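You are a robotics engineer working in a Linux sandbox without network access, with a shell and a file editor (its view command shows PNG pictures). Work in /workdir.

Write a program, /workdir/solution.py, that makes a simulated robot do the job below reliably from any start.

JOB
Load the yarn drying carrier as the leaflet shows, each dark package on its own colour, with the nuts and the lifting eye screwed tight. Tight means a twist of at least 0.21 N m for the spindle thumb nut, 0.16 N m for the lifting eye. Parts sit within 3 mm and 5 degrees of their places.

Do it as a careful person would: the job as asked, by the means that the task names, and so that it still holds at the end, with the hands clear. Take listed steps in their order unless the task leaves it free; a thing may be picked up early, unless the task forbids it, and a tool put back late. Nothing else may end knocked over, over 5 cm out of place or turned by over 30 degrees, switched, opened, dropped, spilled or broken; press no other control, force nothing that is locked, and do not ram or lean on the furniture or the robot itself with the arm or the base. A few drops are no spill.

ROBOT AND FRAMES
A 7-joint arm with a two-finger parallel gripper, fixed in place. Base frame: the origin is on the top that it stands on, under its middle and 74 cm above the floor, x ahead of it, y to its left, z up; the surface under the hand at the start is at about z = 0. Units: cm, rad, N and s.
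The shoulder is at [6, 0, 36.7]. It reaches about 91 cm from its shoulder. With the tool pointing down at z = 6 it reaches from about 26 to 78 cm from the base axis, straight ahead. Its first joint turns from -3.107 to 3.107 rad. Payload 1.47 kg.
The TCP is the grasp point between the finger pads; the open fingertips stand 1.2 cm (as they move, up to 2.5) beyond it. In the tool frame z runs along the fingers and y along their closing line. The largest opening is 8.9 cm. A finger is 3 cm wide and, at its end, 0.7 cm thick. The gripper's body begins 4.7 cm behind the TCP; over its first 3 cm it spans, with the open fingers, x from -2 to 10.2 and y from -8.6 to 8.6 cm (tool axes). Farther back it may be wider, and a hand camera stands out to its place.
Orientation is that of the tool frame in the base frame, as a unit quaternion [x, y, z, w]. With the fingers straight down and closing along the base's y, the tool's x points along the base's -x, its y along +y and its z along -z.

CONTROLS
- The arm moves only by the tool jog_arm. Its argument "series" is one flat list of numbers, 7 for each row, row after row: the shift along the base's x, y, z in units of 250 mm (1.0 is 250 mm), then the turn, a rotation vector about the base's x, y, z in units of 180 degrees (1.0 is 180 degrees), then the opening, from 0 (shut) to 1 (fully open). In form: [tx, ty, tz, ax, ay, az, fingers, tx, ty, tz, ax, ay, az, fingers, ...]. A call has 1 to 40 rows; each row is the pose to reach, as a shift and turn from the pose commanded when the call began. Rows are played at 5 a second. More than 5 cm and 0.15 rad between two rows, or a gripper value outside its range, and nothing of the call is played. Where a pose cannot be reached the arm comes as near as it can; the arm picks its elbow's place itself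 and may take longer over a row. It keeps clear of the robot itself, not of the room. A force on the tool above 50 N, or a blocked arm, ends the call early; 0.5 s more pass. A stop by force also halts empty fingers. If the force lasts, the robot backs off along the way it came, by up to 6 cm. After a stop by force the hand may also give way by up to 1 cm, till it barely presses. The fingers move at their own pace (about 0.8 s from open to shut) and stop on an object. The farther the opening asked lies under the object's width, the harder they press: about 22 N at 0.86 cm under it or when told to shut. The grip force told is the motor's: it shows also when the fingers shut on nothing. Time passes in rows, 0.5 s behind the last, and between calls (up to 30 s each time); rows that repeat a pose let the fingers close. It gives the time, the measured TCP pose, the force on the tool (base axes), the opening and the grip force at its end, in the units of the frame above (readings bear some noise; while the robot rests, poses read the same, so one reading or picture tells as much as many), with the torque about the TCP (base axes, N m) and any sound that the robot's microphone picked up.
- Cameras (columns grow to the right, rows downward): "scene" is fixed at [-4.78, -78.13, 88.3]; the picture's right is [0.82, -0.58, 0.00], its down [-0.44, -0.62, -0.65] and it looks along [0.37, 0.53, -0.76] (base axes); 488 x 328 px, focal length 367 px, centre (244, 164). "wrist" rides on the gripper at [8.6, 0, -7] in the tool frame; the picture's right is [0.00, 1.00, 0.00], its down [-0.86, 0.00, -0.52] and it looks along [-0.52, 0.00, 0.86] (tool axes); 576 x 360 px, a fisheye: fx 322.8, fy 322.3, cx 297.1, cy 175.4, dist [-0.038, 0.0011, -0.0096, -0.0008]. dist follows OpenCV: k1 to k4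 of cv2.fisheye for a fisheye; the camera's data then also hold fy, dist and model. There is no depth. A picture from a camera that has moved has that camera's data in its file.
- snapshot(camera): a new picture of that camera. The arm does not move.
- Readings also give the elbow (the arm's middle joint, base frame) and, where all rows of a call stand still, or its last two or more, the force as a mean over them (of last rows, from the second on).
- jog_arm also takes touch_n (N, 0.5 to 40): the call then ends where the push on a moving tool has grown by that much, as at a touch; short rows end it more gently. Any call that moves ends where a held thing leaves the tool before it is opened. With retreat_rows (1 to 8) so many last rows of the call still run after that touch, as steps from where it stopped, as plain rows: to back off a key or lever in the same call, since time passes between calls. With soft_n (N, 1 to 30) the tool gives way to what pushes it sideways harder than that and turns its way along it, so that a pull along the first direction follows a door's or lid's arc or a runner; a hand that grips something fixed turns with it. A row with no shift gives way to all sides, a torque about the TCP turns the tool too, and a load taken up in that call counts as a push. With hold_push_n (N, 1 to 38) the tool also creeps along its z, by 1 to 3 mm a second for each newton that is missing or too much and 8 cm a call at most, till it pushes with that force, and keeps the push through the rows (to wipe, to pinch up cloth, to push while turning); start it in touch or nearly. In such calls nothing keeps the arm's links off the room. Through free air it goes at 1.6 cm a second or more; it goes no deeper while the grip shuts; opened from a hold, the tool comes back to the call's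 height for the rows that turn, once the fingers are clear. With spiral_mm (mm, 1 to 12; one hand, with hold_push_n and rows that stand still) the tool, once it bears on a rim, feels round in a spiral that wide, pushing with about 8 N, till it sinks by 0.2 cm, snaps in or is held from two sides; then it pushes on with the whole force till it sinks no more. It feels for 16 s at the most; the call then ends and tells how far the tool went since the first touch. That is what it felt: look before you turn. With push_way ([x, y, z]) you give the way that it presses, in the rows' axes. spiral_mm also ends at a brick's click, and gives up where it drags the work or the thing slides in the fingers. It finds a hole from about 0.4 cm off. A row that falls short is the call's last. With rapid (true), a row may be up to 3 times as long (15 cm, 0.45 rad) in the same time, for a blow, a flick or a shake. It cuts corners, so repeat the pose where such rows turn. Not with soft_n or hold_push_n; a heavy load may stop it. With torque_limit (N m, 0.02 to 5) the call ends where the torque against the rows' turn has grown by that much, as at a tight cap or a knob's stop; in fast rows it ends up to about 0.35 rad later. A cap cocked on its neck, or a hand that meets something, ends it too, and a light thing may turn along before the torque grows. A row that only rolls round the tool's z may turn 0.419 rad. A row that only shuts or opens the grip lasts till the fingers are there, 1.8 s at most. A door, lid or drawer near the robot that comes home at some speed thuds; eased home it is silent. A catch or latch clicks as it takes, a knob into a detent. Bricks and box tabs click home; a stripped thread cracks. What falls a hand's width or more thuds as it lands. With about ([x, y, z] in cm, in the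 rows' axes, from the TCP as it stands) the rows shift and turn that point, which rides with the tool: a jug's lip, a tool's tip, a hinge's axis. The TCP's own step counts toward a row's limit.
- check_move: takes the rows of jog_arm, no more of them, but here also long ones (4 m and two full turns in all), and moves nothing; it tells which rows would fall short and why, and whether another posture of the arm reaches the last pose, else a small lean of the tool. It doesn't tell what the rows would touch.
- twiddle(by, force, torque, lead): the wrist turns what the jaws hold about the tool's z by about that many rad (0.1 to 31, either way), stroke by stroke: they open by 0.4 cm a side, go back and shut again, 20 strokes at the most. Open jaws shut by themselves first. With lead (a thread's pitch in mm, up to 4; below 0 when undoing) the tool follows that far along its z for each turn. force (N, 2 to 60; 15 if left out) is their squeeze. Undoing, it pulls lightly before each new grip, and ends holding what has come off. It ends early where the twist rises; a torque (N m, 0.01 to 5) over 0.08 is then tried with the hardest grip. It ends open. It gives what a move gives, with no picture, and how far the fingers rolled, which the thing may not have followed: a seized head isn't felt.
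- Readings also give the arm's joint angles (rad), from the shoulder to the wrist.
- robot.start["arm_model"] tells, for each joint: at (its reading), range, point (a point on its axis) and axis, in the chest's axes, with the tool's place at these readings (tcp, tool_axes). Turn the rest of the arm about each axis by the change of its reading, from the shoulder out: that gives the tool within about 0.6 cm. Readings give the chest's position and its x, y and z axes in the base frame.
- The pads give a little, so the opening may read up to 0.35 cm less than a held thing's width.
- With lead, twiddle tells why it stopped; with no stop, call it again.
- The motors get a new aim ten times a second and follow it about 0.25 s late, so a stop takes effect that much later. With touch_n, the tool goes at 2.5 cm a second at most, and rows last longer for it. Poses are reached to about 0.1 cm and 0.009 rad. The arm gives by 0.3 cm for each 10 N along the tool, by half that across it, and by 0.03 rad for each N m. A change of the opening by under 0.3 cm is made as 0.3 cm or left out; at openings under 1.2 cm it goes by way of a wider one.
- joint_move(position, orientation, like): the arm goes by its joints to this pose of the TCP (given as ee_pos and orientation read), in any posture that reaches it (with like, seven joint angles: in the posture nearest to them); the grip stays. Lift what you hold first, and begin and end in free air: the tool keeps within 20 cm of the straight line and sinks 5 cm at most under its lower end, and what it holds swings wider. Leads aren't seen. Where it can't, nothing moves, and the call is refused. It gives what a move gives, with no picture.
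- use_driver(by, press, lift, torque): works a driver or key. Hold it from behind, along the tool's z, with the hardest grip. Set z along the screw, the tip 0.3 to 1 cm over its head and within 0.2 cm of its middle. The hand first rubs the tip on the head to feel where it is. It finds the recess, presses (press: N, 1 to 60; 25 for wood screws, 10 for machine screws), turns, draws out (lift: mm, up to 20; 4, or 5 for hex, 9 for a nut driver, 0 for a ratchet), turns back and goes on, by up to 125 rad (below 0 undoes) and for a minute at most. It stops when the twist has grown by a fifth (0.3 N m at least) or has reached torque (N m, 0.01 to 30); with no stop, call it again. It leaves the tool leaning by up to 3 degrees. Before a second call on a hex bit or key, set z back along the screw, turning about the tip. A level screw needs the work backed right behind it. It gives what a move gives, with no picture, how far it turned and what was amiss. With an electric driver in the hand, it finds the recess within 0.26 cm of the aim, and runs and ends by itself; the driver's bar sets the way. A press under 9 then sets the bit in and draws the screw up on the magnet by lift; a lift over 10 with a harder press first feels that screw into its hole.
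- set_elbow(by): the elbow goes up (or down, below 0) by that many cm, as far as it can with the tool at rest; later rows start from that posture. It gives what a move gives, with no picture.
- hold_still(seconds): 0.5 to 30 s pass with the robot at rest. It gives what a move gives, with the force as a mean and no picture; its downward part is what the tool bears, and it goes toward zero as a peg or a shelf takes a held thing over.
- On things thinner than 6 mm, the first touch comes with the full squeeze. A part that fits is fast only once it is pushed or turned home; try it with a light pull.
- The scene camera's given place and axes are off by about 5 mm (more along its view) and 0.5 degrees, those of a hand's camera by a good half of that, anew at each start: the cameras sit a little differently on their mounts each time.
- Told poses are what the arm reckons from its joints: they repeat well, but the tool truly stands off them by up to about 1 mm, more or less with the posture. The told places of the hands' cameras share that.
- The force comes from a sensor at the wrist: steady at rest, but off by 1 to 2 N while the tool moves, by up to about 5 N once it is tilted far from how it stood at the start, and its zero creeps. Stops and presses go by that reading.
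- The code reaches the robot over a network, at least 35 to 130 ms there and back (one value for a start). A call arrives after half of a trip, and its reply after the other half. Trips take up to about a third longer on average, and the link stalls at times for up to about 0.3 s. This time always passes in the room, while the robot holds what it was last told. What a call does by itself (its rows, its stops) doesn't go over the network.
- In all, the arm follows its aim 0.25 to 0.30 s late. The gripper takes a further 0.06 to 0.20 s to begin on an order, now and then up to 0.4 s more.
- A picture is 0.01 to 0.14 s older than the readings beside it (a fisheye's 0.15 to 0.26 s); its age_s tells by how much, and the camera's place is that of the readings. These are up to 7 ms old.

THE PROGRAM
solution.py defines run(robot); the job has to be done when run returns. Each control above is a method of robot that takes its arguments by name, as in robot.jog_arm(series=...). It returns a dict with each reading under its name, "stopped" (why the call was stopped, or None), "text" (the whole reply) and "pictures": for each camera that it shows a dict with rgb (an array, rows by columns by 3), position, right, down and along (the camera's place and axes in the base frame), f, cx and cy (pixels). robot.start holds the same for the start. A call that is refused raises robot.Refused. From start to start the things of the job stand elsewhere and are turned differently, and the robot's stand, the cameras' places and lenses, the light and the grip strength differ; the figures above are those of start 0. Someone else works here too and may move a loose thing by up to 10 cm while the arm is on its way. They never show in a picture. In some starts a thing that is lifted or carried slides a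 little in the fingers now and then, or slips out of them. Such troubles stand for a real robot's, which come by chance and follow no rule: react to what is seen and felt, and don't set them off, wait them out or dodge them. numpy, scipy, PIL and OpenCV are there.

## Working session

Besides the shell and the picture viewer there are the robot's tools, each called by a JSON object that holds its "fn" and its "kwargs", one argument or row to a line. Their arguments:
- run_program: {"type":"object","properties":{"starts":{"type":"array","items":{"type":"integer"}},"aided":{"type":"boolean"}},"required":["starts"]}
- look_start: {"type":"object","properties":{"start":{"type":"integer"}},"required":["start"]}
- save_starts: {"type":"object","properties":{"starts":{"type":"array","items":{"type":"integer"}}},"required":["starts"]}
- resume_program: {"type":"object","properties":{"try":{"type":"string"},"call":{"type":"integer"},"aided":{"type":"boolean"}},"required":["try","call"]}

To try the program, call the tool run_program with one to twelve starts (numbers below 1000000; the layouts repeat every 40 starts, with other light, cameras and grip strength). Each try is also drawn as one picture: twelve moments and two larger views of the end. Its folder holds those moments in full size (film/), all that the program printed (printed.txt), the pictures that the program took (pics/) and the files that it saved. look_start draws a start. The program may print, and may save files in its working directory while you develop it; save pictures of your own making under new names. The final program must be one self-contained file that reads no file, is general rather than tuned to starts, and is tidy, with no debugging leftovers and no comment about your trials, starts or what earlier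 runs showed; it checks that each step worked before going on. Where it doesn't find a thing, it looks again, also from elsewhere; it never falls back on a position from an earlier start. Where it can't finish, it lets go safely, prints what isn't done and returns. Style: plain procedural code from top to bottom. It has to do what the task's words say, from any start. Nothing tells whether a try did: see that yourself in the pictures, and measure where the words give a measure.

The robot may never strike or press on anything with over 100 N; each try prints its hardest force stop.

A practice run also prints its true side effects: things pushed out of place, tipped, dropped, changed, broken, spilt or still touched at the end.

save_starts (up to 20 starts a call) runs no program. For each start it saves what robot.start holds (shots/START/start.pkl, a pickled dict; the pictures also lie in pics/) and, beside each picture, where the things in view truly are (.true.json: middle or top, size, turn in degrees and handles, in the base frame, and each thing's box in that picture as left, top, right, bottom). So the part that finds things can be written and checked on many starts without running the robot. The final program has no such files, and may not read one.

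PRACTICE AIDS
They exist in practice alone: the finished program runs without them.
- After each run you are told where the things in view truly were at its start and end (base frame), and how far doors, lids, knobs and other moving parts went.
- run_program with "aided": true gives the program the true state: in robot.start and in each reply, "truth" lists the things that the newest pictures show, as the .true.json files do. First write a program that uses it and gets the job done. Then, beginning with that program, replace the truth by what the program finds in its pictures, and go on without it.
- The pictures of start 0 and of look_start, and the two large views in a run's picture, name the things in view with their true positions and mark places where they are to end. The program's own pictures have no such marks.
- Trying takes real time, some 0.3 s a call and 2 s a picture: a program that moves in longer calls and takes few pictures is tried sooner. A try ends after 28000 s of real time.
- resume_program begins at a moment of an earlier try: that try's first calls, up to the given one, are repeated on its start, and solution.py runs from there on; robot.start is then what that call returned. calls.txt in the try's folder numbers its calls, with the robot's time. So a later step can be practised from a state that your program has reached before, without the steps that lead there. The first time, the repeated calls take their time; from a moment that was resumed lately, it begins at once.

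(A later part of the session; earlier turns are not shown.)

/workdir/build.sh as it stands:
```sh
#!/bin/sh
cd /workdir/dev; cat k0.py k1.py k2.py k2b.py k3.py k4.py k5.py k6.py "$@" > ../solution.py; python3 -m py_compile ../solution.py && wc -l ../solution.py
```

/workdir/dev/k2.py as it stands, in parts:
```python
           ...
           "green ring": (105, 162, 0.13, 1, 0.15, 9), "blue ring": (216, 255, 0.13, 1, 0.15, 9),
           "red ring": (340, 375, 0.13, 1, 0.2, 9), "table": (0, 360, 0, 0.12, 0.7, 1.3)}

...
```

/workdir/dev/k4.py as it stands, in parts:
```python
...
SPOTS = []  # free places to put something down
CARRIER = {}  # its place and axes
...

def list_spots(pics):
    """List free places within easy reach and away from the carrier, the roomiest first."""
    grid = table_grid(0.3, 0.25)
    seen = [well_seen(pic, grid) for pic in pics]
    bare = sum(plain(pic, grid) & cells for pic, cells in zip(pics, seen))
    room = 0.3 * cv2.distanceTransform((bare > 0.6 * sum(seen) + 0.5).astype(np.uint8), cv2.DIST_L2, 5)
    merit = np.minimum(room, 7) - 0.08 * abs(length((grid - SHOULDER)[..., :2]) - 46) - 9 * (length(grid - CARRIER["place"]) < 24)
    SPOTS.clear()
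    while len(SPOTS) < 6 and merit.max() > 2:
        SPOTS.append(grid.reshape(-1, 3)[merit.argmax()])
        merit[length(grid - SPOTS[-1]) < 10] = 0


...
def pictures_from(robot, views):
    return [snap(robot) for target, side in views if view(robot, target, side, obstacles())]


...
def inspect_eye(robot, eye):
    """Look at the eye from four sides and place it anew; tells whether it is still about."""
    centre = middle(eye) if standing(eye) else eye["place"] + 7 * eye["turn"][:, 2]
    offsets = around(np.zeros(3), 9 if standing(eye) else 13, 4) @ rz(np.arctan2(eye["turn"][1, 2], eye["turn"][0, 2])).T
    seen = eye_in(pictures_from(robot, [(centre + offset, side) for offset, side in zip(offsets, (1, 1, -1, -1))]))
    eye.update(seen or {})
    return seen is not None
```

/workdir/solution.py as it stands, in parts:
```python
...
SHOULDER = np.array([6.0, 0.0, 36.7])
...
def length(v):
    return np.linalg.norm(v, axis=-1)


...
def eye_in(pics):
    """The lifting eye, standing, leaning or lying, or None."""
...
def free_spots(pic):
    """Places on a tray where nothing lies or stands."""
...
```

View /workdir/pics/a.png

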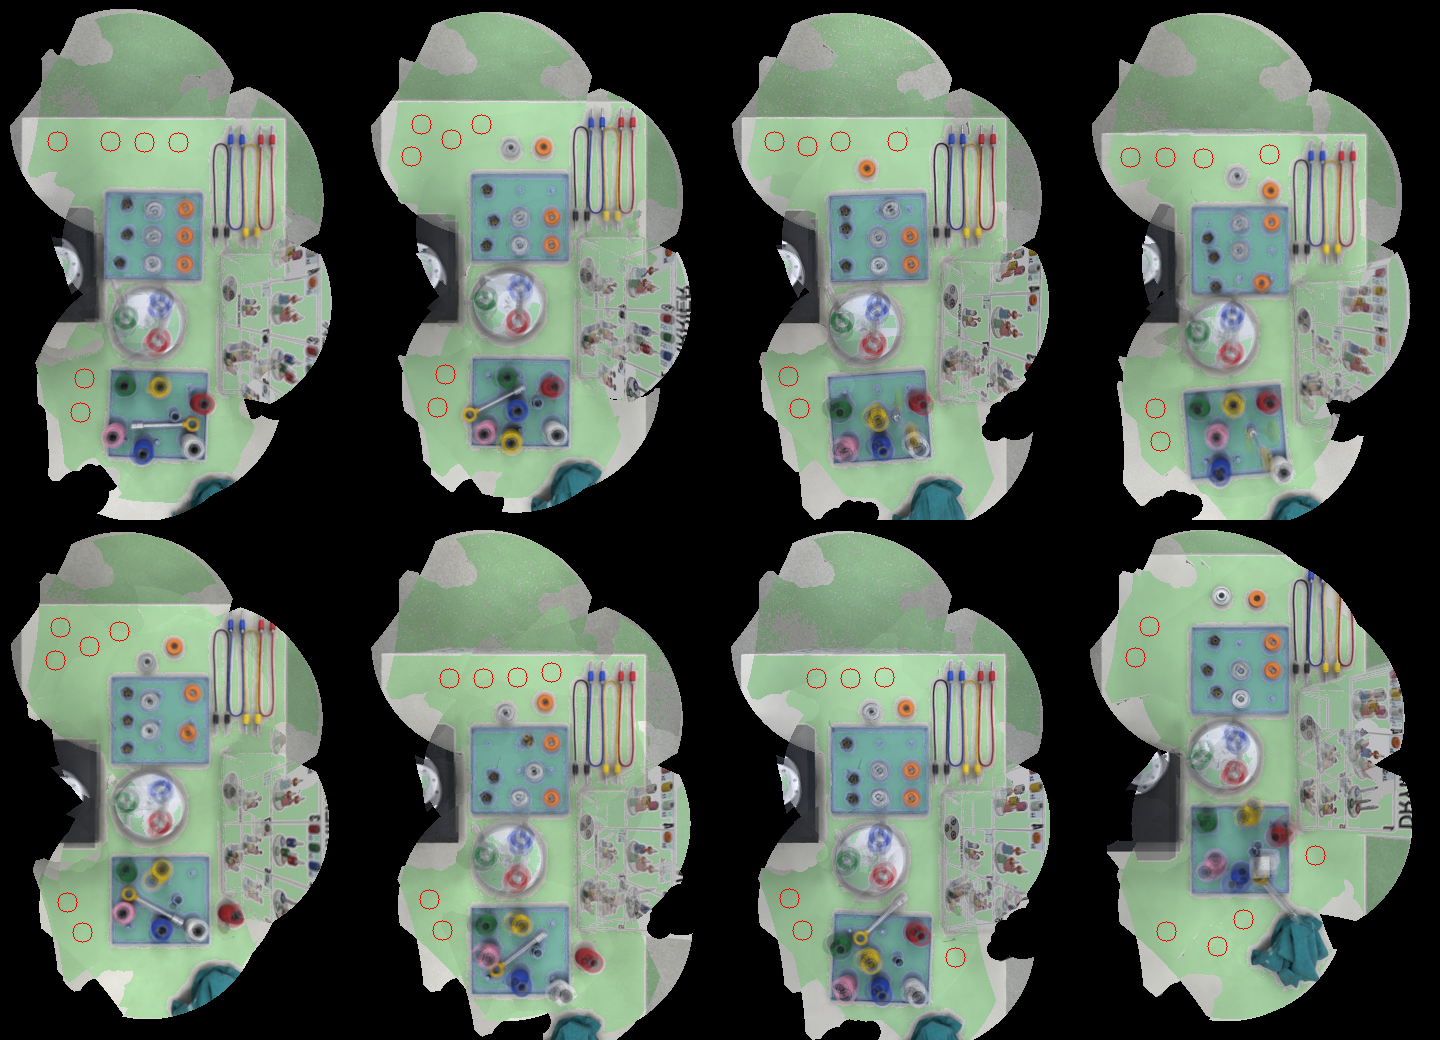

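```bash
cd /workdir/dev; python3 - <<'E'
s=open('k2.py').read()
s=s.replace('"table": (0, 360, 0, 0.12, 0.7, 1.3)','"table": (0, 360, 0, 0.12, 0.8, 1.3)')
open('k2.py','w').write(s)
s=open('k4.py').read()
s=s.replace('''    merit = np.minimum(room, 7) - 0.08 * abs(length((grid - SHOULDER)[..., :2]) - 46) - 9 * (length(grid - CARRIER["place"]) < 24)
    SPOTS.clear()
    while len(SPOTS) < 6 and merit.max() > 2:
        SPOTS.append(grid.reshape(-1, 3)[merit.argmax()])
        merit[length(grid - SPOTS[-1]) < 10] = 0
''','''    apart, out = length(grid - CARRIER["place"]), length((grid - SHOULDER)[..., :2])
    merit = (20 + np.minimum(room, 5.5) - 0.08 * abs(out - 46) - 0.12 * apart) * (room > 3.6) * (apart > 22) * (out > 28) * (out < 66)
    spots = []
    while len(spots) < 6 and merit.max() > 0:
        spots.append(grid.reshape(-1, 3)[merit.argmax()])
        merit[length(grid - spots[-1]) < 9] = 0
    return spots
''').replace('def list_spots(pics):\n    """List free places within easy reach and away from the carrier, the roomiest first."""','def free_spots(pics):\n    """Bare places within easy reach, clear of the carrier but not far from it, the best first."""')
s=s.replace("        list_spots(pics)\n","        SPOTS[:] = free_spots(pics)\n")
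s=s.replace('''    seen = eye_in(pictures_from(robot, [(centre + offset, side) for offset, side in zip(offsets, (1, 1, -1, -1))]))
    eye.update(seen or {})
''','''    pics = pictures_from(robot, [(centre + offset, side) for offset, side in zip(offsets, (1, 1, -1, -1))])
    seen = eye_in(pics)
    if seen:
        eye.update(seen)
        SPOTS[:] = (free_spots(pics)[:3] + SPOTS)[:6]
''')
open('k4.py','w').write(s)
E
cd ..; ./build.sh dbg.py; python3 -m pyflakes solution.py 2>/dev/null | head
```

```text
1376 ../solution.py
```

{"fn": "run_program", "kwargs": {
  "starts": [0,41,3,48,10,12,54,15],
  "aided": true
}}

```text
start 0: the program ran to its end; ended at 1371 s after 826 calls; force stops 0; side effects: none; picture: runs/018_start0/film.png
truly, at the start (base frame, cm): drying carrier middle [26.8, -17.5, 9.2], turned -91.0 degrees; red yarn package middle [40.6, 11.7, 3.5], turned -114.0 degrees; pink yarn package middle [20.6, 22.6, 3.4], turned -96.0 degrees; package spacer middle [38.9, -62.6, 0.6], turned 130.0 degrees; top plate middle [30.0, -34.8, 1.1], turned -90.0 degrees; green yarn package middle [19.3, 10.8, 3.4], turned 83.0 degrees; yellow yarn package middle [27.9, 13.8, 3.4], turned 13.0 degrees; package spacer middle [39.5, -43.0, 1.1], turned -90.0 degrees; top plate middle [26.1, -41.8, 1.1], turned 0.0 degrees; blue yarn package middle [30.0, 21.6, 3.4], turned -96.0 degrees; white yarn package middle [39.5, 20.7, 3.4], turned -96.0 degrees; package spacer middle [39.5, -51.2, 1.1], turned -90.0 degrees; top plate middle [33.0, -52.6, 1.1], turned -1.0 degrees; spindle thumb nut middle [22.2, -32.8, 1.4], turned 139.0 degrees; spindle thumb nut middle [20.5, -43.0, 1.4], turned -90.0 degrees; spindle thumb nut middle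 [22.2, -48.8, 1.4], turned -30.0 degrees
truly, at the end (base frame, cm): drying carrier middle [26.8, -17.5, 9.2], turned -91.0 degrees; red yarn package middle [30.1, -11.9, 5.9], turned 171.0 degrees; pink yarn package middle [20.6, 22.6, 3.4], turned -96.0 degrees; package spacer middle [20.3, -17.4, 9.4], turned -109.0 degrees; top plate middle [30.0, -34.8, 1.1], turned -90.0 degrees; green yarn package middle [20.3, -17.4, 5.9], turned -38.0 degrees; yellow yarn package middle [27.9, 13.8, 3.4], turned 13.0 degrees; package spacer middle [30.0, -23.3, 9.4], turned -14.0 degrees; top plate middle [26.1, -41.8, 1.1], turned 0.0 degrees; blue yarn package middle [29.9, -23.2, 5.9], turned 166.0 degrees; white yarn package middle [39.5, 20.7, 3.4], turned -96.0 degrees; package spacer middle [30.0, -23.2, 10.6], turned 3.0 degrees; top plate middle [33.0, -52.6, 1.1], turned -1.0 degrees; spindle thumb nut middle [22.2, -32.8, 1.4], turned 139.0 degrees; spindle thumb nut middle [20.5, -43.0, 1.4], turned -90.0 degrees; spindle thumb nut middle [22.2, -48.8, 1.4], turned -31.0 degrees
Not done: spacer, yellow, white, pink, plate, plate, plate, nut, nut, nut, eye
stacks [2, 2, 1, 0] t 1371 cpu 362

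start 41: the program ran to its end; ended at 1121 s after 646 calls; force stops 0; side effects: none; picture: runs/018_start41/film.png
truly, at the start (base frame, cm): drying carrier middle [26.6, 18.9, 9.2], turned -86.0 degrees; red yarn package middle [41.3, 42.8, 3.5], turned 114.0 degrees; pink yarn package middle [17.1, 51.4, 3.5], turned 28.0 degrees; package spacer middle [37.5, 1.0, 1.1], turned -89.0 degrees; top plate middle [28.0, 0.8, 1.1], turned -89.0 degrees; green yarn package middle [20.1, 38.0, 3.4], turned -88.0 degrees; yellow yarn package middle [29.6, 38.3, 3.4], turned -88.0 degrees; package spacer middle [37.6, -7.2, 1.1], turned -89.0 degrees; top plate middle [28.1, -7.4, 1.1], turned -89.0 degrees; blue yarn package middle [25.1, 56.0, 3.5], turned 89.0 degrees; white yarn package middle [38.5, 54.7, 3.4], turned -88.0 degrees; package spacer middle [37.7, -15.4, 1.1], turned -89.0 degrees; top plate middle [28.2, -15.6, 1.1], turned -89.0 degrees; spindle thumb nut middle [18.5, 0.7, 1.4], turned -89.0 degrees; spindle thumb nut middle [20.7, -8.1, 1.4], turned -153.0 degrees; spindle thumb nut middle [20.5, -17.1, 1.4], turned 84.0 degrees
truly, at the end (base frame, cm): drying carrier middle [26.6, 18.9, 9.2], turned -86.0 degrees; red yarn package middle [29.4, 24.8, 5.9], turned 147.0 degrees; pink yarn package middle [17.1, 51.4, 3.5], turned 28.0 degrees; package spacer middle [20.1, 18.4, 9.4], turned -90.0 degrees; top plate middle [28.0, 0.8, 1.1], turned -89.0 degrees; green yarn package middle [20.1, 18.4, 5.9], turned -121.0 degrees; yellow yarn package middle [29.6, 38.3, 3.4], turned -88.0 degrees; package spacer middle [30.3, 13.4, 9.4], turned -13.0 degrees; top plate middle [28.1, -7.4, 1.1], turned -89.0 degrees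; blue yarn package middle [30.2, 13.5, 5.9], turned -1.0 degrees; white yarn package middle [38.5, 54.7, 3.4], turned -88.0 degrees; package spacer middle [29.3, 24.9, 16.2], turned -70.0 degrees; top plate middle [28.2, -15.6, 1.1], turned -89.0 degrees; spindle thumb nut middle [18.5, 0.7, 1.4], turned -89.0 degrees; spindle thumb nut middle [20.7, -8.1, 1.4], turned -153.0 degrees; spindle thumb nut middle [20.5, -17.1, 1.4], turned 84.0 degrees
Not done: spacer, yellow, white, pink, plate, plate, plate, nut, nut, nut, eye
stacks [2, 2, 1, 0] t 1121 cpu 277

start 3: the program ran to its end; ended at 572 s after 421 calls; force stops 0; side effects: none; picture: runs/018_start3/film.png
truly, at the start (base frame, cm): drying carrier middle [25.4, 19.8, 9.2], turned -85.0 degrees; red yarn package middle [40.8, 42.6, 3.5], turned 90.0 degrees; pink yarn package middle [20.7, 55.5, 3.4], turned -94.0 degrees; package spacer middle [39.1, 1.0, 1.1], turned -92.0 degrees; top plate middle [29.6, 1.2, 1.1], turned -92.0 degrees; green yarn package middle [18.9, 44.7, 3.4], turned 1.0 degrees; yellow yarn package middle [28.9, 47.0, 3.4], turned -99.0 degrees; package spacer middle [38.9, -7.2, 1.1], turned -92.0 degrees; top plate middle [29.4, -7.0, 1.1], turned -92.0 degrees; blue yarn package middle [30.2, 54.8, 3.4], turned -94.0 degrees; white yarn package middle [39.7, 54.1, 3.4], turned -94.0 degrees; package spacer middle [26.0, -27.5, 0.6], turned 34.0 degrees; top plate middle [33.0, -15.6, 1.1], turned -104.0 degrees; spindle thumb nut middle [20.1, 1.5, 1.4], turned -92.0 degrees; spindle thumb nut middle [20.0, -9.8, 1.4], turned -5.0 degrees; spindle thumb nut middle [19.7, -14.9, 1.4], turned -92.0 degrees
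truly, at the end (base frame, cm): drying carrier middle [25.4, 19.8, 9.2], turned -85.0 degrees; red yarn package middle [28.2, 25.6, 5.9], turned 74.0 degrees; pink yarn package middle [28.2, 25.7, 12.9], turned -153.0 degrees; top plate middle [28.2, 25.7, 16.4], turned 136.0 degrees; green yarn package middle [18.9, 19.3, 5.9], turned -121.0 degrees; yellow yarn package middle [18.8, 19.2, 12.9], turned -173.0 degrees; package spacer middle [29.1, 14.4, 9.4], turned -86.0 degrees; top plate middle [29.2, 14.4, 16.4], turned -16.0 degrees; blue yarn package middle [29.2, 14.4, 5.9], turned -47.0 degrees; white yarn package middle [29.1, 14.5, 12.9], turned -38.0 degrees; package spacer middle [28.1, 25.7, 9.4], turned 106.0 degrees; top plate middle [19.0, 19.3, 16.4], turned -13.0 degrees; spindle thumb nut middle [18.9, 19.2, 18.6], turned -28.0 degrees; spindle thumb nut middle [20.0, -9.8, 1.4], turned -5.0 degrees; spindle thumb nut middle [19.7, -14.9, 1.4], turned -92.0 degrees; lifting eye middle [34.3, 46.5, 10.5], turned -94.0 degrees
Not done: nut, nut, nut, eye
stacks [5, 4, 4, 0] t 572 cpu 48

start 48: the program ran to its end; ended at 1948 s after 1126 calls; force stops 0; side effects: yc plate2 on the floor; picture: runs/018_start48/film.png
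truly, at the start (base frame, cm): drying carrier middle [27.3, 23.7, 9.2], turned -97.0 degrees; red yarn package middle [40.1, 45.8, 3.4], turned -87.0 degrees; pink yarn package middle [20.5, 61.0, 3.4], turned -87.0 degrees; package spacer middle [39.5, 5.2, 1.1], turned -90.0 degrees; top plate middle [30.0, 5.2, 1.1], turned -90.0 degrees; green yarn package middle [19.0, 49.2, 3.5], turned -16.0 degrees; yellow yarn package middle [27.1, 53.2, 3.4], turned 11.0 degrees; package spacer middle [39.5, -3.0, 1.1], turned -90.0 degrees; top plate middle [30.0, -3.0, 1.1], turned -90.0 degrees; blue yarn package middle [30.0, 61.4, 3.4], turned -87.0 degrees; white yarn package middle [39.4, 61.8, 3.4], turned -87.0 degrees; package spacer middle [37.7, -21.6, 0.6], turned 164.0 degrees; top plate middle [27.4, -20.7, 0.6], turned -48.0 degrees; spindle thumb nut middle [22.4, 5.6, 1.4], turned 22.0 degrees; spindle thumb nut middle [22.5, -0.5, 1.4], turned 176.0 degrees; spindle thumb nut middle [20.5, -11.2, 1.4], turned -90.0 degrees
truly, at the end (base frame, cm): drying carrier middle [27.4, 23.7, 9.2], turned -97.0 degrees; red yarn package middle [31.2, 28.8, 5.9], turned -61.0 degrees; pink yarn package middle [31.2, 28.9, 12.9], turned -58.0 degrees; package spacer middle [20.8, 24.5, 9.4], turned -71.0 degrees; top plate middle [20.8, 24.5, 16.4], turned -144.0 degrees; green yarn package middle [20.9, 24.5, 5.9], turned -89.0 degrees; yellow yarn package middle [20.9, 24.5, 12.9], turned -33.0 degrees; package spacer middle [29.9, 17.6, 9.4], turned -71.0 degrees; top plate middle [29.8, 17.7, 16.4], turned -2.0 degrees; blue yarn package middle [29.9, 17.7, 5.9], turned -178.0 degrees; white yarn package middle [29.8, 17.7, 12.9], turned -42.0 degrees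; package spacer middle [31.3, 28.8, 9.4], turned -116.0 degrees; spindle thumb nut middle [22.4, 5.6, 1.4], turned 22.0 degrees; spindle thumb nut middle [22.5, -0.5, 1.4], turned 176.0 degrees; spindle thumb nut middle [20.5, -11.2, 1.4], turned -90.0 degrees; lifting eye middle [29.8, 42.1, 1.6], turned -134.0 degrees
Not done: plate, nut, nut, nut, eye
stacks [4, 4, 3, 0] t 1948 cpu 457

start 10: the program ran to its end; ended at 1158 s after 787 calls; force stops 0; side effects: none; picture: runs/018_start10/film.png
truly, at the start (base frame, cm): drying carrier middle [25.1, 13.3, 9.2], turned -88.0 degrees; red yarn package middle [39.0, 36.2, 3.4], turned -4.0 degrees; pink yarn package middle [21.5, 50.1, 3.4], turned -95.0 degrees; package spacer middle [39.5, -4.8, 1.1], turned -90.0 degrees; top plate middle [30.0, -4.8, 1.1], turned -90.0 degrees; green yarn package middle [20.2, 34.2, 3.4], turned -95.0 degrees; yellow yarn package middle [27.2, 41.6, 3.4], turned -127.0 degrees; package spacer middle [39.5, -13.0, 1.1], turned -90.0 degrees; top plate middle [26.2, -31.4, 0.6], turned 79.0 degrees; blue yarn package middle [31.0, 49.3, 3.4], turned -95.0 degrees; white yarn package middle [40.4, 48.5, 3.4], turned -95.0 degrees; package spacer middle [39.5, -21.2, 1.1], turned -90.0 degrees; top plate middle [37.3, -33.0, 0.6], turned -19.0 degrees; spindle thumb nut middle [23.4, -3.8, 1.4], turned -142.0 degrees; spindle thumb nut middle [21.7, -10.9, 1.4], turned 102.0 degrees; spindle thumb nut middle [20.5, -21.2, 1.4], turned -90.0 degrees
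truly, at the end (base frame, cm): drying carrier middle [24.9, 13.2, 9.2], turned -88.0 degrees; red yarn package middle [28.0, 18.9, 5.9], turned 29.0 degrees; pink yarn package middle [28.0, 18.9, 12.9], turned -80.0 degrees; package spacer middle [18.4, 12.9, 9.4], turned 166.0 degrees; top plate middle [27.9, 19.0, 16.4], turned -165.0 degrees; green yarn package middle [18.5, 12.9, 5.9], turned -165.0 degrees; yellow yarn package middle [18.5, 13.0, 12.9], turned -127.0 degrees; package spacer middle [28.4, 7.7, 9.4], turned -104.0 degrees; top plate middle [28.5, 7.7, 16.4], turned 82.0 degrees; blue yarn package middle [28.3, 7.7, 5.9], turned -168.0 degrees; white yarn package middle [28.5, 7.7, 12.9], turned 115.0 degrees; package spacer middle [27.9, 18.9, 9.4], turned -44.0 degrees; top plate middle [18.5, 12.9, 16.4], turned -108.0 degrees; spindle thumb nut middle [23.4, -3.8, 1.4], turned -142.0 degrees; spindle thumb nut middle [18.4, 12.9, 17.8], turned -78.0 degrees; spindle thumb nut middle [28.4, 7.7, 18.5], turned 166.0 degrees
Not done: nut, nut, eye
stacks [5, 5, 4, 0] t 1158 cpu 118

start 12: the program ran to its end; ended at 1096 s after 697 calls; force stops 0; side effects: none; picture: runs/018_start12/film.png
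truly, at the start (base frame, cm): drying carrier middle [30.5, -5.1, 9.2], turned -136.0 degrees; red yarn package middle [57.0, 4.0, 3.4], turned -27.0 degrees; pink yarn package middle [46.8, 20.1, 3.4], turned -5.0 degrees; package spacer middle [28.1, -27.8, 1.1], turned -135.0 degrees; top plate middle [21.4, -21.1, 1.1], turned -135.0 degrees; green yarn package middle [39.8, 12.9, 3.4], turned -134.0 degrees; yellow yarn package middle [50.3, 9.2, 3.4], turned -149.0 degrees; package spacer middle [18.7, -36.1, 1.1], turned 159.0 degrees; top plate middle [15.6, -26.9, 1.1], turned -135.0 degrees; blue yarn package middle [57.7, 17.7, 3.4], turned -134.0 degrees; white yarn package middle [51.3, 27.8, 3.6], turned 145.0 degrees; package spacer middle [9.3, -46.4, 0.6], turned 139.0 degrees; top plate middle [9.8, -32.7, 1.1], turned -135.0 degrees; spindle thumb nut middle [14.6, -14.3, 1.4], turned -135.0 degrees; spindle thumb nut middle [11.5, -18.8, 1.4], turned -8.0 degrees; spindle thumb nut middle [3.1, -25.9, 1.4], turned -135.0 degrees
truly, at the end (base frame, cm): drying carrier middle [30.6, -5.2, 9.2], turned -135.0 degrees; red yarn package middle [36.8, -3.5, 5.9], turned -75.0 degrees; pink yarn package middle [36.8, -3.6, 12.9], turned -49.0 degrees; package spacer middle [26.0, -0.5, 9.4], turned -78.0 degrees; top plate middle [36.8, -3.6, 16.4], turned 45.0 degrees; green yarn package middle [26.0, -0.6, 5.9], turned 149.0 degrees; yellow yarn package middle [26.0, -0.5, 12.9], turned 16.0 degrees; package spacer middle [28.9, -11.4, 9.4], turned -123.0 degrees; top plate middle [26.0, -0.6, 16.4], turned -60.0 degrees; blue yarn package middle [28.9, -11.4, 5.9], turned -107.0 degrees; white yarn package middle [28.9, -11.5, 12.9], turned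 -155.0 degrees; package spacer middle [36.9, -3.5, 9.4], turned -175.0 degrees; top plate middle [28.9, -11.4, 16.4], turned -135.0 degrees; spindle thumb nut middle [14.6, -14.3, 1.4], turned -135.0 degrees; spindle thumb nut middle [11.5, -18.8, 1.4], turned -8.0 degrees; spindle thumb nut middle [3.1, -25.9, 1.4], turned -135.0 degrees
Not done: nut, nut, nut, eye
stacks [4, 4, 4, 0] t 1095 cpu 208

start 54: the program ran to its end; ended at 788 s after 517 calls; force stops 0; side effects: none; picture: runs/018_start54/film.png
truly, at the start (base frame, cm): drying carrier middle [39.2, -3.7, 9.2], turned -39.0 degrees; red yarn package middle [58.3, 2.5, 3.4], turned -135.0 degrees; pink yarn package middle [55.1, 17.2, 3.4], turned 39.0 degrees; package spacer middle [3.3, -30.2, 0.6], turned 112.0 degrees; top plate middle [8.2, -44.0, 0.6], turned 136.0 degrees; green yarn package middle [44.9, 15.9, 3.4], turned -135.0 degrees; yellow yarn package middle [51.6, 9.2, 3.4], turned -135.0 degrees; package spacer middle [25.8, -30.0, 1.1], turned -135.0 degrees; top plate middle [22.5, -23.5, 1.1], turned -159.0 degrees; blue yarn package middle [66.7, 19.5, 3.5], turned -32.0 degrees; white yarn package middle [70.0, 10.2, 3.5], turned -28.0 degrees; package spacer middle [20.0, -35.8, 1.1], turned -135.0 degrees; top plate middle [13.3, -29.1, 1.1], turned -135.0 degrees; spindle thumb nut middle [18.2, -10.8, 1.4], turned -135.0 degrees; spindle thumb nut middle [12.4, -16.6, 1.4], turned -135.0 degrees; spindle thumb nut middle [8.5, -21.4, 1.4], turned -12.0 degrees
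truly, at the end (base frame, cm): drying carrier middle [38.8, -4.1, 9.2], turned -45.0 degrees; red yarn package middle [37.2, 2.2, 5.9], turned -141.0 degrees; pink yarn package middle [37.2, 2.1, 12.9], turned 3.0 degrees; package spacer middle [37.2, 2.2, 9.4], turned -67.0 degrees; top plate middle [37.2, 2.2, 16.4], turned 175.0 degrees; green yarn package middle [34.2, -8.7, 5.9], turned 155.0 degrees; yellow yarn package middle [34.2, -8.7, 12.9], turned -166.0 degrees; package spacer middle [34.2, -8.6, 9.4], turned -146.0 degrees; top plate middle [45.2, -5.8, 16.4], turned 168.0 degrees; blue yarn package middle [45.1, -5.9, 5.9], turned -97.0 degrees; white yarn package middle [45.2, -5.8, 12.9], turned -5.0 degrees; package spacer middle [45.2, -5.8, 9.4], turned -64.0 degrees; top plate middle [34.3, -8.6, 16.4], turned -172.0 degrees; spindle thumb nut middle [34.2, -8.7, 17.8], turned -128.0 degrees; spindle thumb nut middle [12.3, -16.7, 1.4], turned -135.0 degrees; spindle thumb nut middle [8.5, -21.4, 1.4], turned -12.0 degrees
Not done: nut, nut, nut, eye
stacks [5, 4, 4, 0] t 788 cpu 75

start 15: the program ran to its end; ended at 1336 s after 846 calls; force stops 0; side effects: none; picture: runs/018_start15/film.png
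truly, at the start (base frame, cm): drying carrier middle [47.9, 13.9, 9.2], turned -125.0 degrees; red yarn package middle [72.2, 17.4, 3.4], turned -138.0 degrees; pink yarn package middle [71.5, 42.2, 3.4], turned -138.0 degrees; package spacer middle [45.8, -10.1, 1.1], turned -135.0 degrees; top plate middle [39.0, -3.4, 1.1], turned -135.0 degrees; green yarn package middle [59.5, 31.5, 3.4], turned -138.0 degrees; yellow yarn package middle [65.8, 24.5, 3.4], turned -138.0 degrees; package spacer middle [40.0, -15.9, 1.1], turned -135.0 degrees; top plate middle [33.2, -9.2, 1.1], turned -135.0 degrees; blue yarn package middle [72.9, 30.8, 3.4], turned -147.0 degrees; white yarn package middle [84.1, 28.0, 3.4], turned -138.0 degrees; package spacer middle [34.2, -21.7, 1.1], turned -135.0 degrees; top plate middle [13.5, -21.5, 0.6], turned -164.0 degrees; spindle thumb nut middle [35.8, 3.0, 1.4], turned 81.0 degrees; spindle thumb nut middle [29.8, -2.4, 1.4], turned 127.0 degrees; spindle thumb nut middle [23.6, -8.5, 1.4], turned -153.0 degrees
truly, at the end (base frame, cm): drying carrier middle [47.5, 13.6, 9.2], turned -129.0 degrees; red yarn package middle [53.6, 16.1, 5.9], turned -135.0 degrees; pink yarn package middle [53.6, 16.0, 12.9], turned -112.0 degrees; package spacer middle [42.4, 17.6, 9.4], turned -108.0 degrees; top plate middle [46.5, 7.3, 16.4], turned -109.0 degrees; green yarn package middle [42.5, 17.8, 5.9], turned -156.0 degrees; yellow yarn package middle [42.4, 17.8, 12.9], turned -128.0 degrees; package spacer middle [46.5, 7.2, 9.4], turned -78.0 degrees; top plate middle [42.5, 17.7, 16.4], turned -124.0 degrees; blue yarn package middle [46.5, 7.3, 5.9], turned -168.0 degrees; white yarn package middle [46.6, 7.2, 12.9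], turned -128.0 degrees; package spacer middle [53.5, 15.9, 9.4], turned -96.0 degrees; top plate middle [53.6, 15.9, 16.4], turned -109.0 degrees; spindle thumb nut middle [35.8, 3.0, 1.4], turned 81.0 degrees; spindle thumb nut middle [42.4, 17.7, 17.8], turned -52.0 degrees; spindle thumb nut middle [46.5, 7.2, 17.8], turned 122.0 degrees
Not done: nut, eye
stacks [5, 5, 4, 0] t 1336 cpu 209
```

```bash
cd /workdir; ls; ls runs | tail -20; wc -l dev/*.py; cat build.sh; cat dbg.py 2>/dev/null || cat dev/dbg.py
```

```text
__pycache__
build.sh
dev
pics
runs
shots
solution.py
start0
014_start9
015_start11
015_start2
015_start4
016_start10
016_start2
016_start4
016_start8
017_start10
017_start11
017_start14
017_start2
018_start0
018_start10
018_start12
018_start15
018_start3
018_start41
018_start48
018_start54
   64 dev/base.py
   32 dev/cam.py
   40 dev/ck.py
   75 dev/dbg.py
   19 dev/e1.py
   18 dev/e2.py
   61 dev/e3.py
   28 dev/feas.py
   37 dev/ik.py
    7 dev/k0.py
  206 dev/k1.py
  288 dev/k2.py
   64 dev/k2b.py
   96 dev/k3.py
  205 dev/k4.py
  306 dev/k5.py
  129 dev/k6.py
   19 dev/kin.py
   12 dev/mont.py
   27 dev/ov.py
   14 dev/t1.py
    8 dev/truth.py
   52 dev/vt.py
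 1807 total
#!/bin/sh
cd /workdir/dev; cat k0.py k1.py k2.py k2b.py k3.py k4.py k5.py k6.py "$@" > ../solution.py; python3 -m py_compile ../solution.py && wc -l ../solution.py


import pickle,time
np.set_printoptions(precision=2,suppress=True,linewidth=250)
LOG=[]; _F=open('trace.txt','w'); _D=[0]; _T=[0.0]
def _s(x,n=150):
    if isinstance(x,dict): return '{%s %s}'%(x.get('name',''),_s(x.get('place','')))
    if isinstance(x,tuple): return '('+', '.join(_s(y) for y in x)+')'
    if isinstance(x,np.ndarray) and x.shape==(3,3): return 'z'+str(x[:,2])
    if isinstance(x,(float,np.floating)): return '%.2f'%x
    if isinstance(x,list) and x and isinstance(x[0],dict): return '[%d]'%len(x)
    return str(x)[:n].replace('\n','')
def P(*a): print(' '*_D[0],*a,file=_F,flush=True)
def _trace(name):
    f=globals()[name]
    def g(*a,**k):
        args=' '.join(_s(x,30) for x in a if isinstance(x,(int,str,float,dict)))
        big=name in _BIG
        if big: P('>',name,args,'t=%.0f'%_T[0]); _D[0]+=1
        try: r=f(*a,**k)
        finally:
            if big: _D[0]-=1
        P('<',name,'' if big else args,'=',_s(r)); return r
    globals()[name]=g
_BIG=[n for n in 'do_step survey take slip_on screw_on run_down hover seated put_down inspect_eye free_hand'.split() if n in globals()]
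for n in _BIG+[n for n in 'recheck measure_held measure_eye aim find_carrier reach_down shut_on eye_in shows_seated roll'.split() if n in globals()]: _trace(n)
_snap=snap
def snap(robot):
    p=_snap(robot); p['i']=len(LOG)
    LOG.append(dict(pic=p,p=NOW['place'],R=NOW['turn'],w=NOW['width'],held={k:v for k,v in HELD.items() if k!='pics'},stacks=[list(s) for s in STACKS],carrier=dict(CARRIER),cam=dict(CAMERA),parts=[dict(x,pics=[q['i'] for q in x['pics']]) for x in PARTS],spots=list(SPOTS),t=_T[0],truth=_TR[0]))
    P('snap',len(LOG)-1,NOW['place']); return p
_fit=fit; _LASTFIT=[None]
def fit(*a,**k):
    r=_fit(*a,**k); _LASTFIT[0]=r
    import sys
    who=sys._getframe(1).f_code.co_name
    if who in ('recheck','shows_seated','fit_carrier_','measure_eye'): P('  fit',who,_s(r))
    return r
_mh=measure_held
def measure_held(pic):
    b=(HELD['place'].copy(),HELD['turn'][:,2].copy()); r=_mh(pic); P('  held',b[0],b[1],'->',HELD['place'],HELD['turn'][:,2]); return r
_me=measure_eye
def measure_eye(pics):
    b=(HELD['place'].copy(),HELD['turn'][:,2].copy()); r=_me(pics); P('  held',b[0],b[1],'->',HELD['place'],HELD['turn'][:,2]); return r
_sv=survey
def survey(robot):
    r=_sv(robot); P('  found',CARRIER.get('place'),'missing',missing(),'spots',[s[:2].round() for s in SPOTS],[(p['name'],p['place'].round(1)) for p in PARTS]); return r
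_gg=go_to_gate
def go_to_gate(robot,ways,posts):
    w=_gg(robot,ways,posts)
    P('way',len(ways),'None' if w is None else 'rank %d cost %.1f z%s x%s q%s'%([i for i,x in enumerate(ways) if x is w][0],w['cost'],w['turn'][:,2],w['turn'][:,0],w['q'])); return w
_TR=[None]
class _R:
    def __init__(s,r): s.r=r; s.start=r.start; s.Refused=r.Refused; s.n=0
    def __getattr__(s,name):
        def call(**k):
            try: r=getattr(s.r,name)(**k)
            except s.r.Refused as e: P('REFUSED',name,NOW['q'],np.array(k.get('like',0)),str(e)[:60]); raise
            s.n+=name!='check_move'
            _T[0]=r.get('t',_T[0])
            if r.get('truth'): _TR[0]=r['truth']
            o={a:b for a,b in k.items() if a not in('series','position','orientation','like','seconds','camera')}
            if name=='check_move':
                if 'fall short' in r['text']: P('#%d'%s.n,name,r['text'][:200])
            elif name not in('snapshot','hold_still') and (o or r.get('stopped') or r.get('heard') or _VERB[0]):
                ex={a:b for a,b in r.items() if a in('heard','fingers rolled','strokes','the tool went since the first touch') or a.startswith('stopped in')}
                P('#%d'%s.n,name,o or '','p',np.array(r['ee_pos']),'w',r['width'],'F',r['wrist_force'],'T',r['wrist_torque'],'STOP '+str(r['stopped'])[:110] if r.get('stopped') else '',_s(str(ex),200) if ex else '', r['text'][r['text'].find('the twist'):][:70] if name=='twiddle' else '')
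            return r
        return call
_VERB=[False]
_run=run
def run(robot):
    try: _run(_R(robot))
    finally:
        pickle.dump(LOG,open('log.pkl','wb')); print('stacks',[len(s) for s in STACKS],'t %.0f cpu %.0f'%(_T[0],time.process_time()))
```

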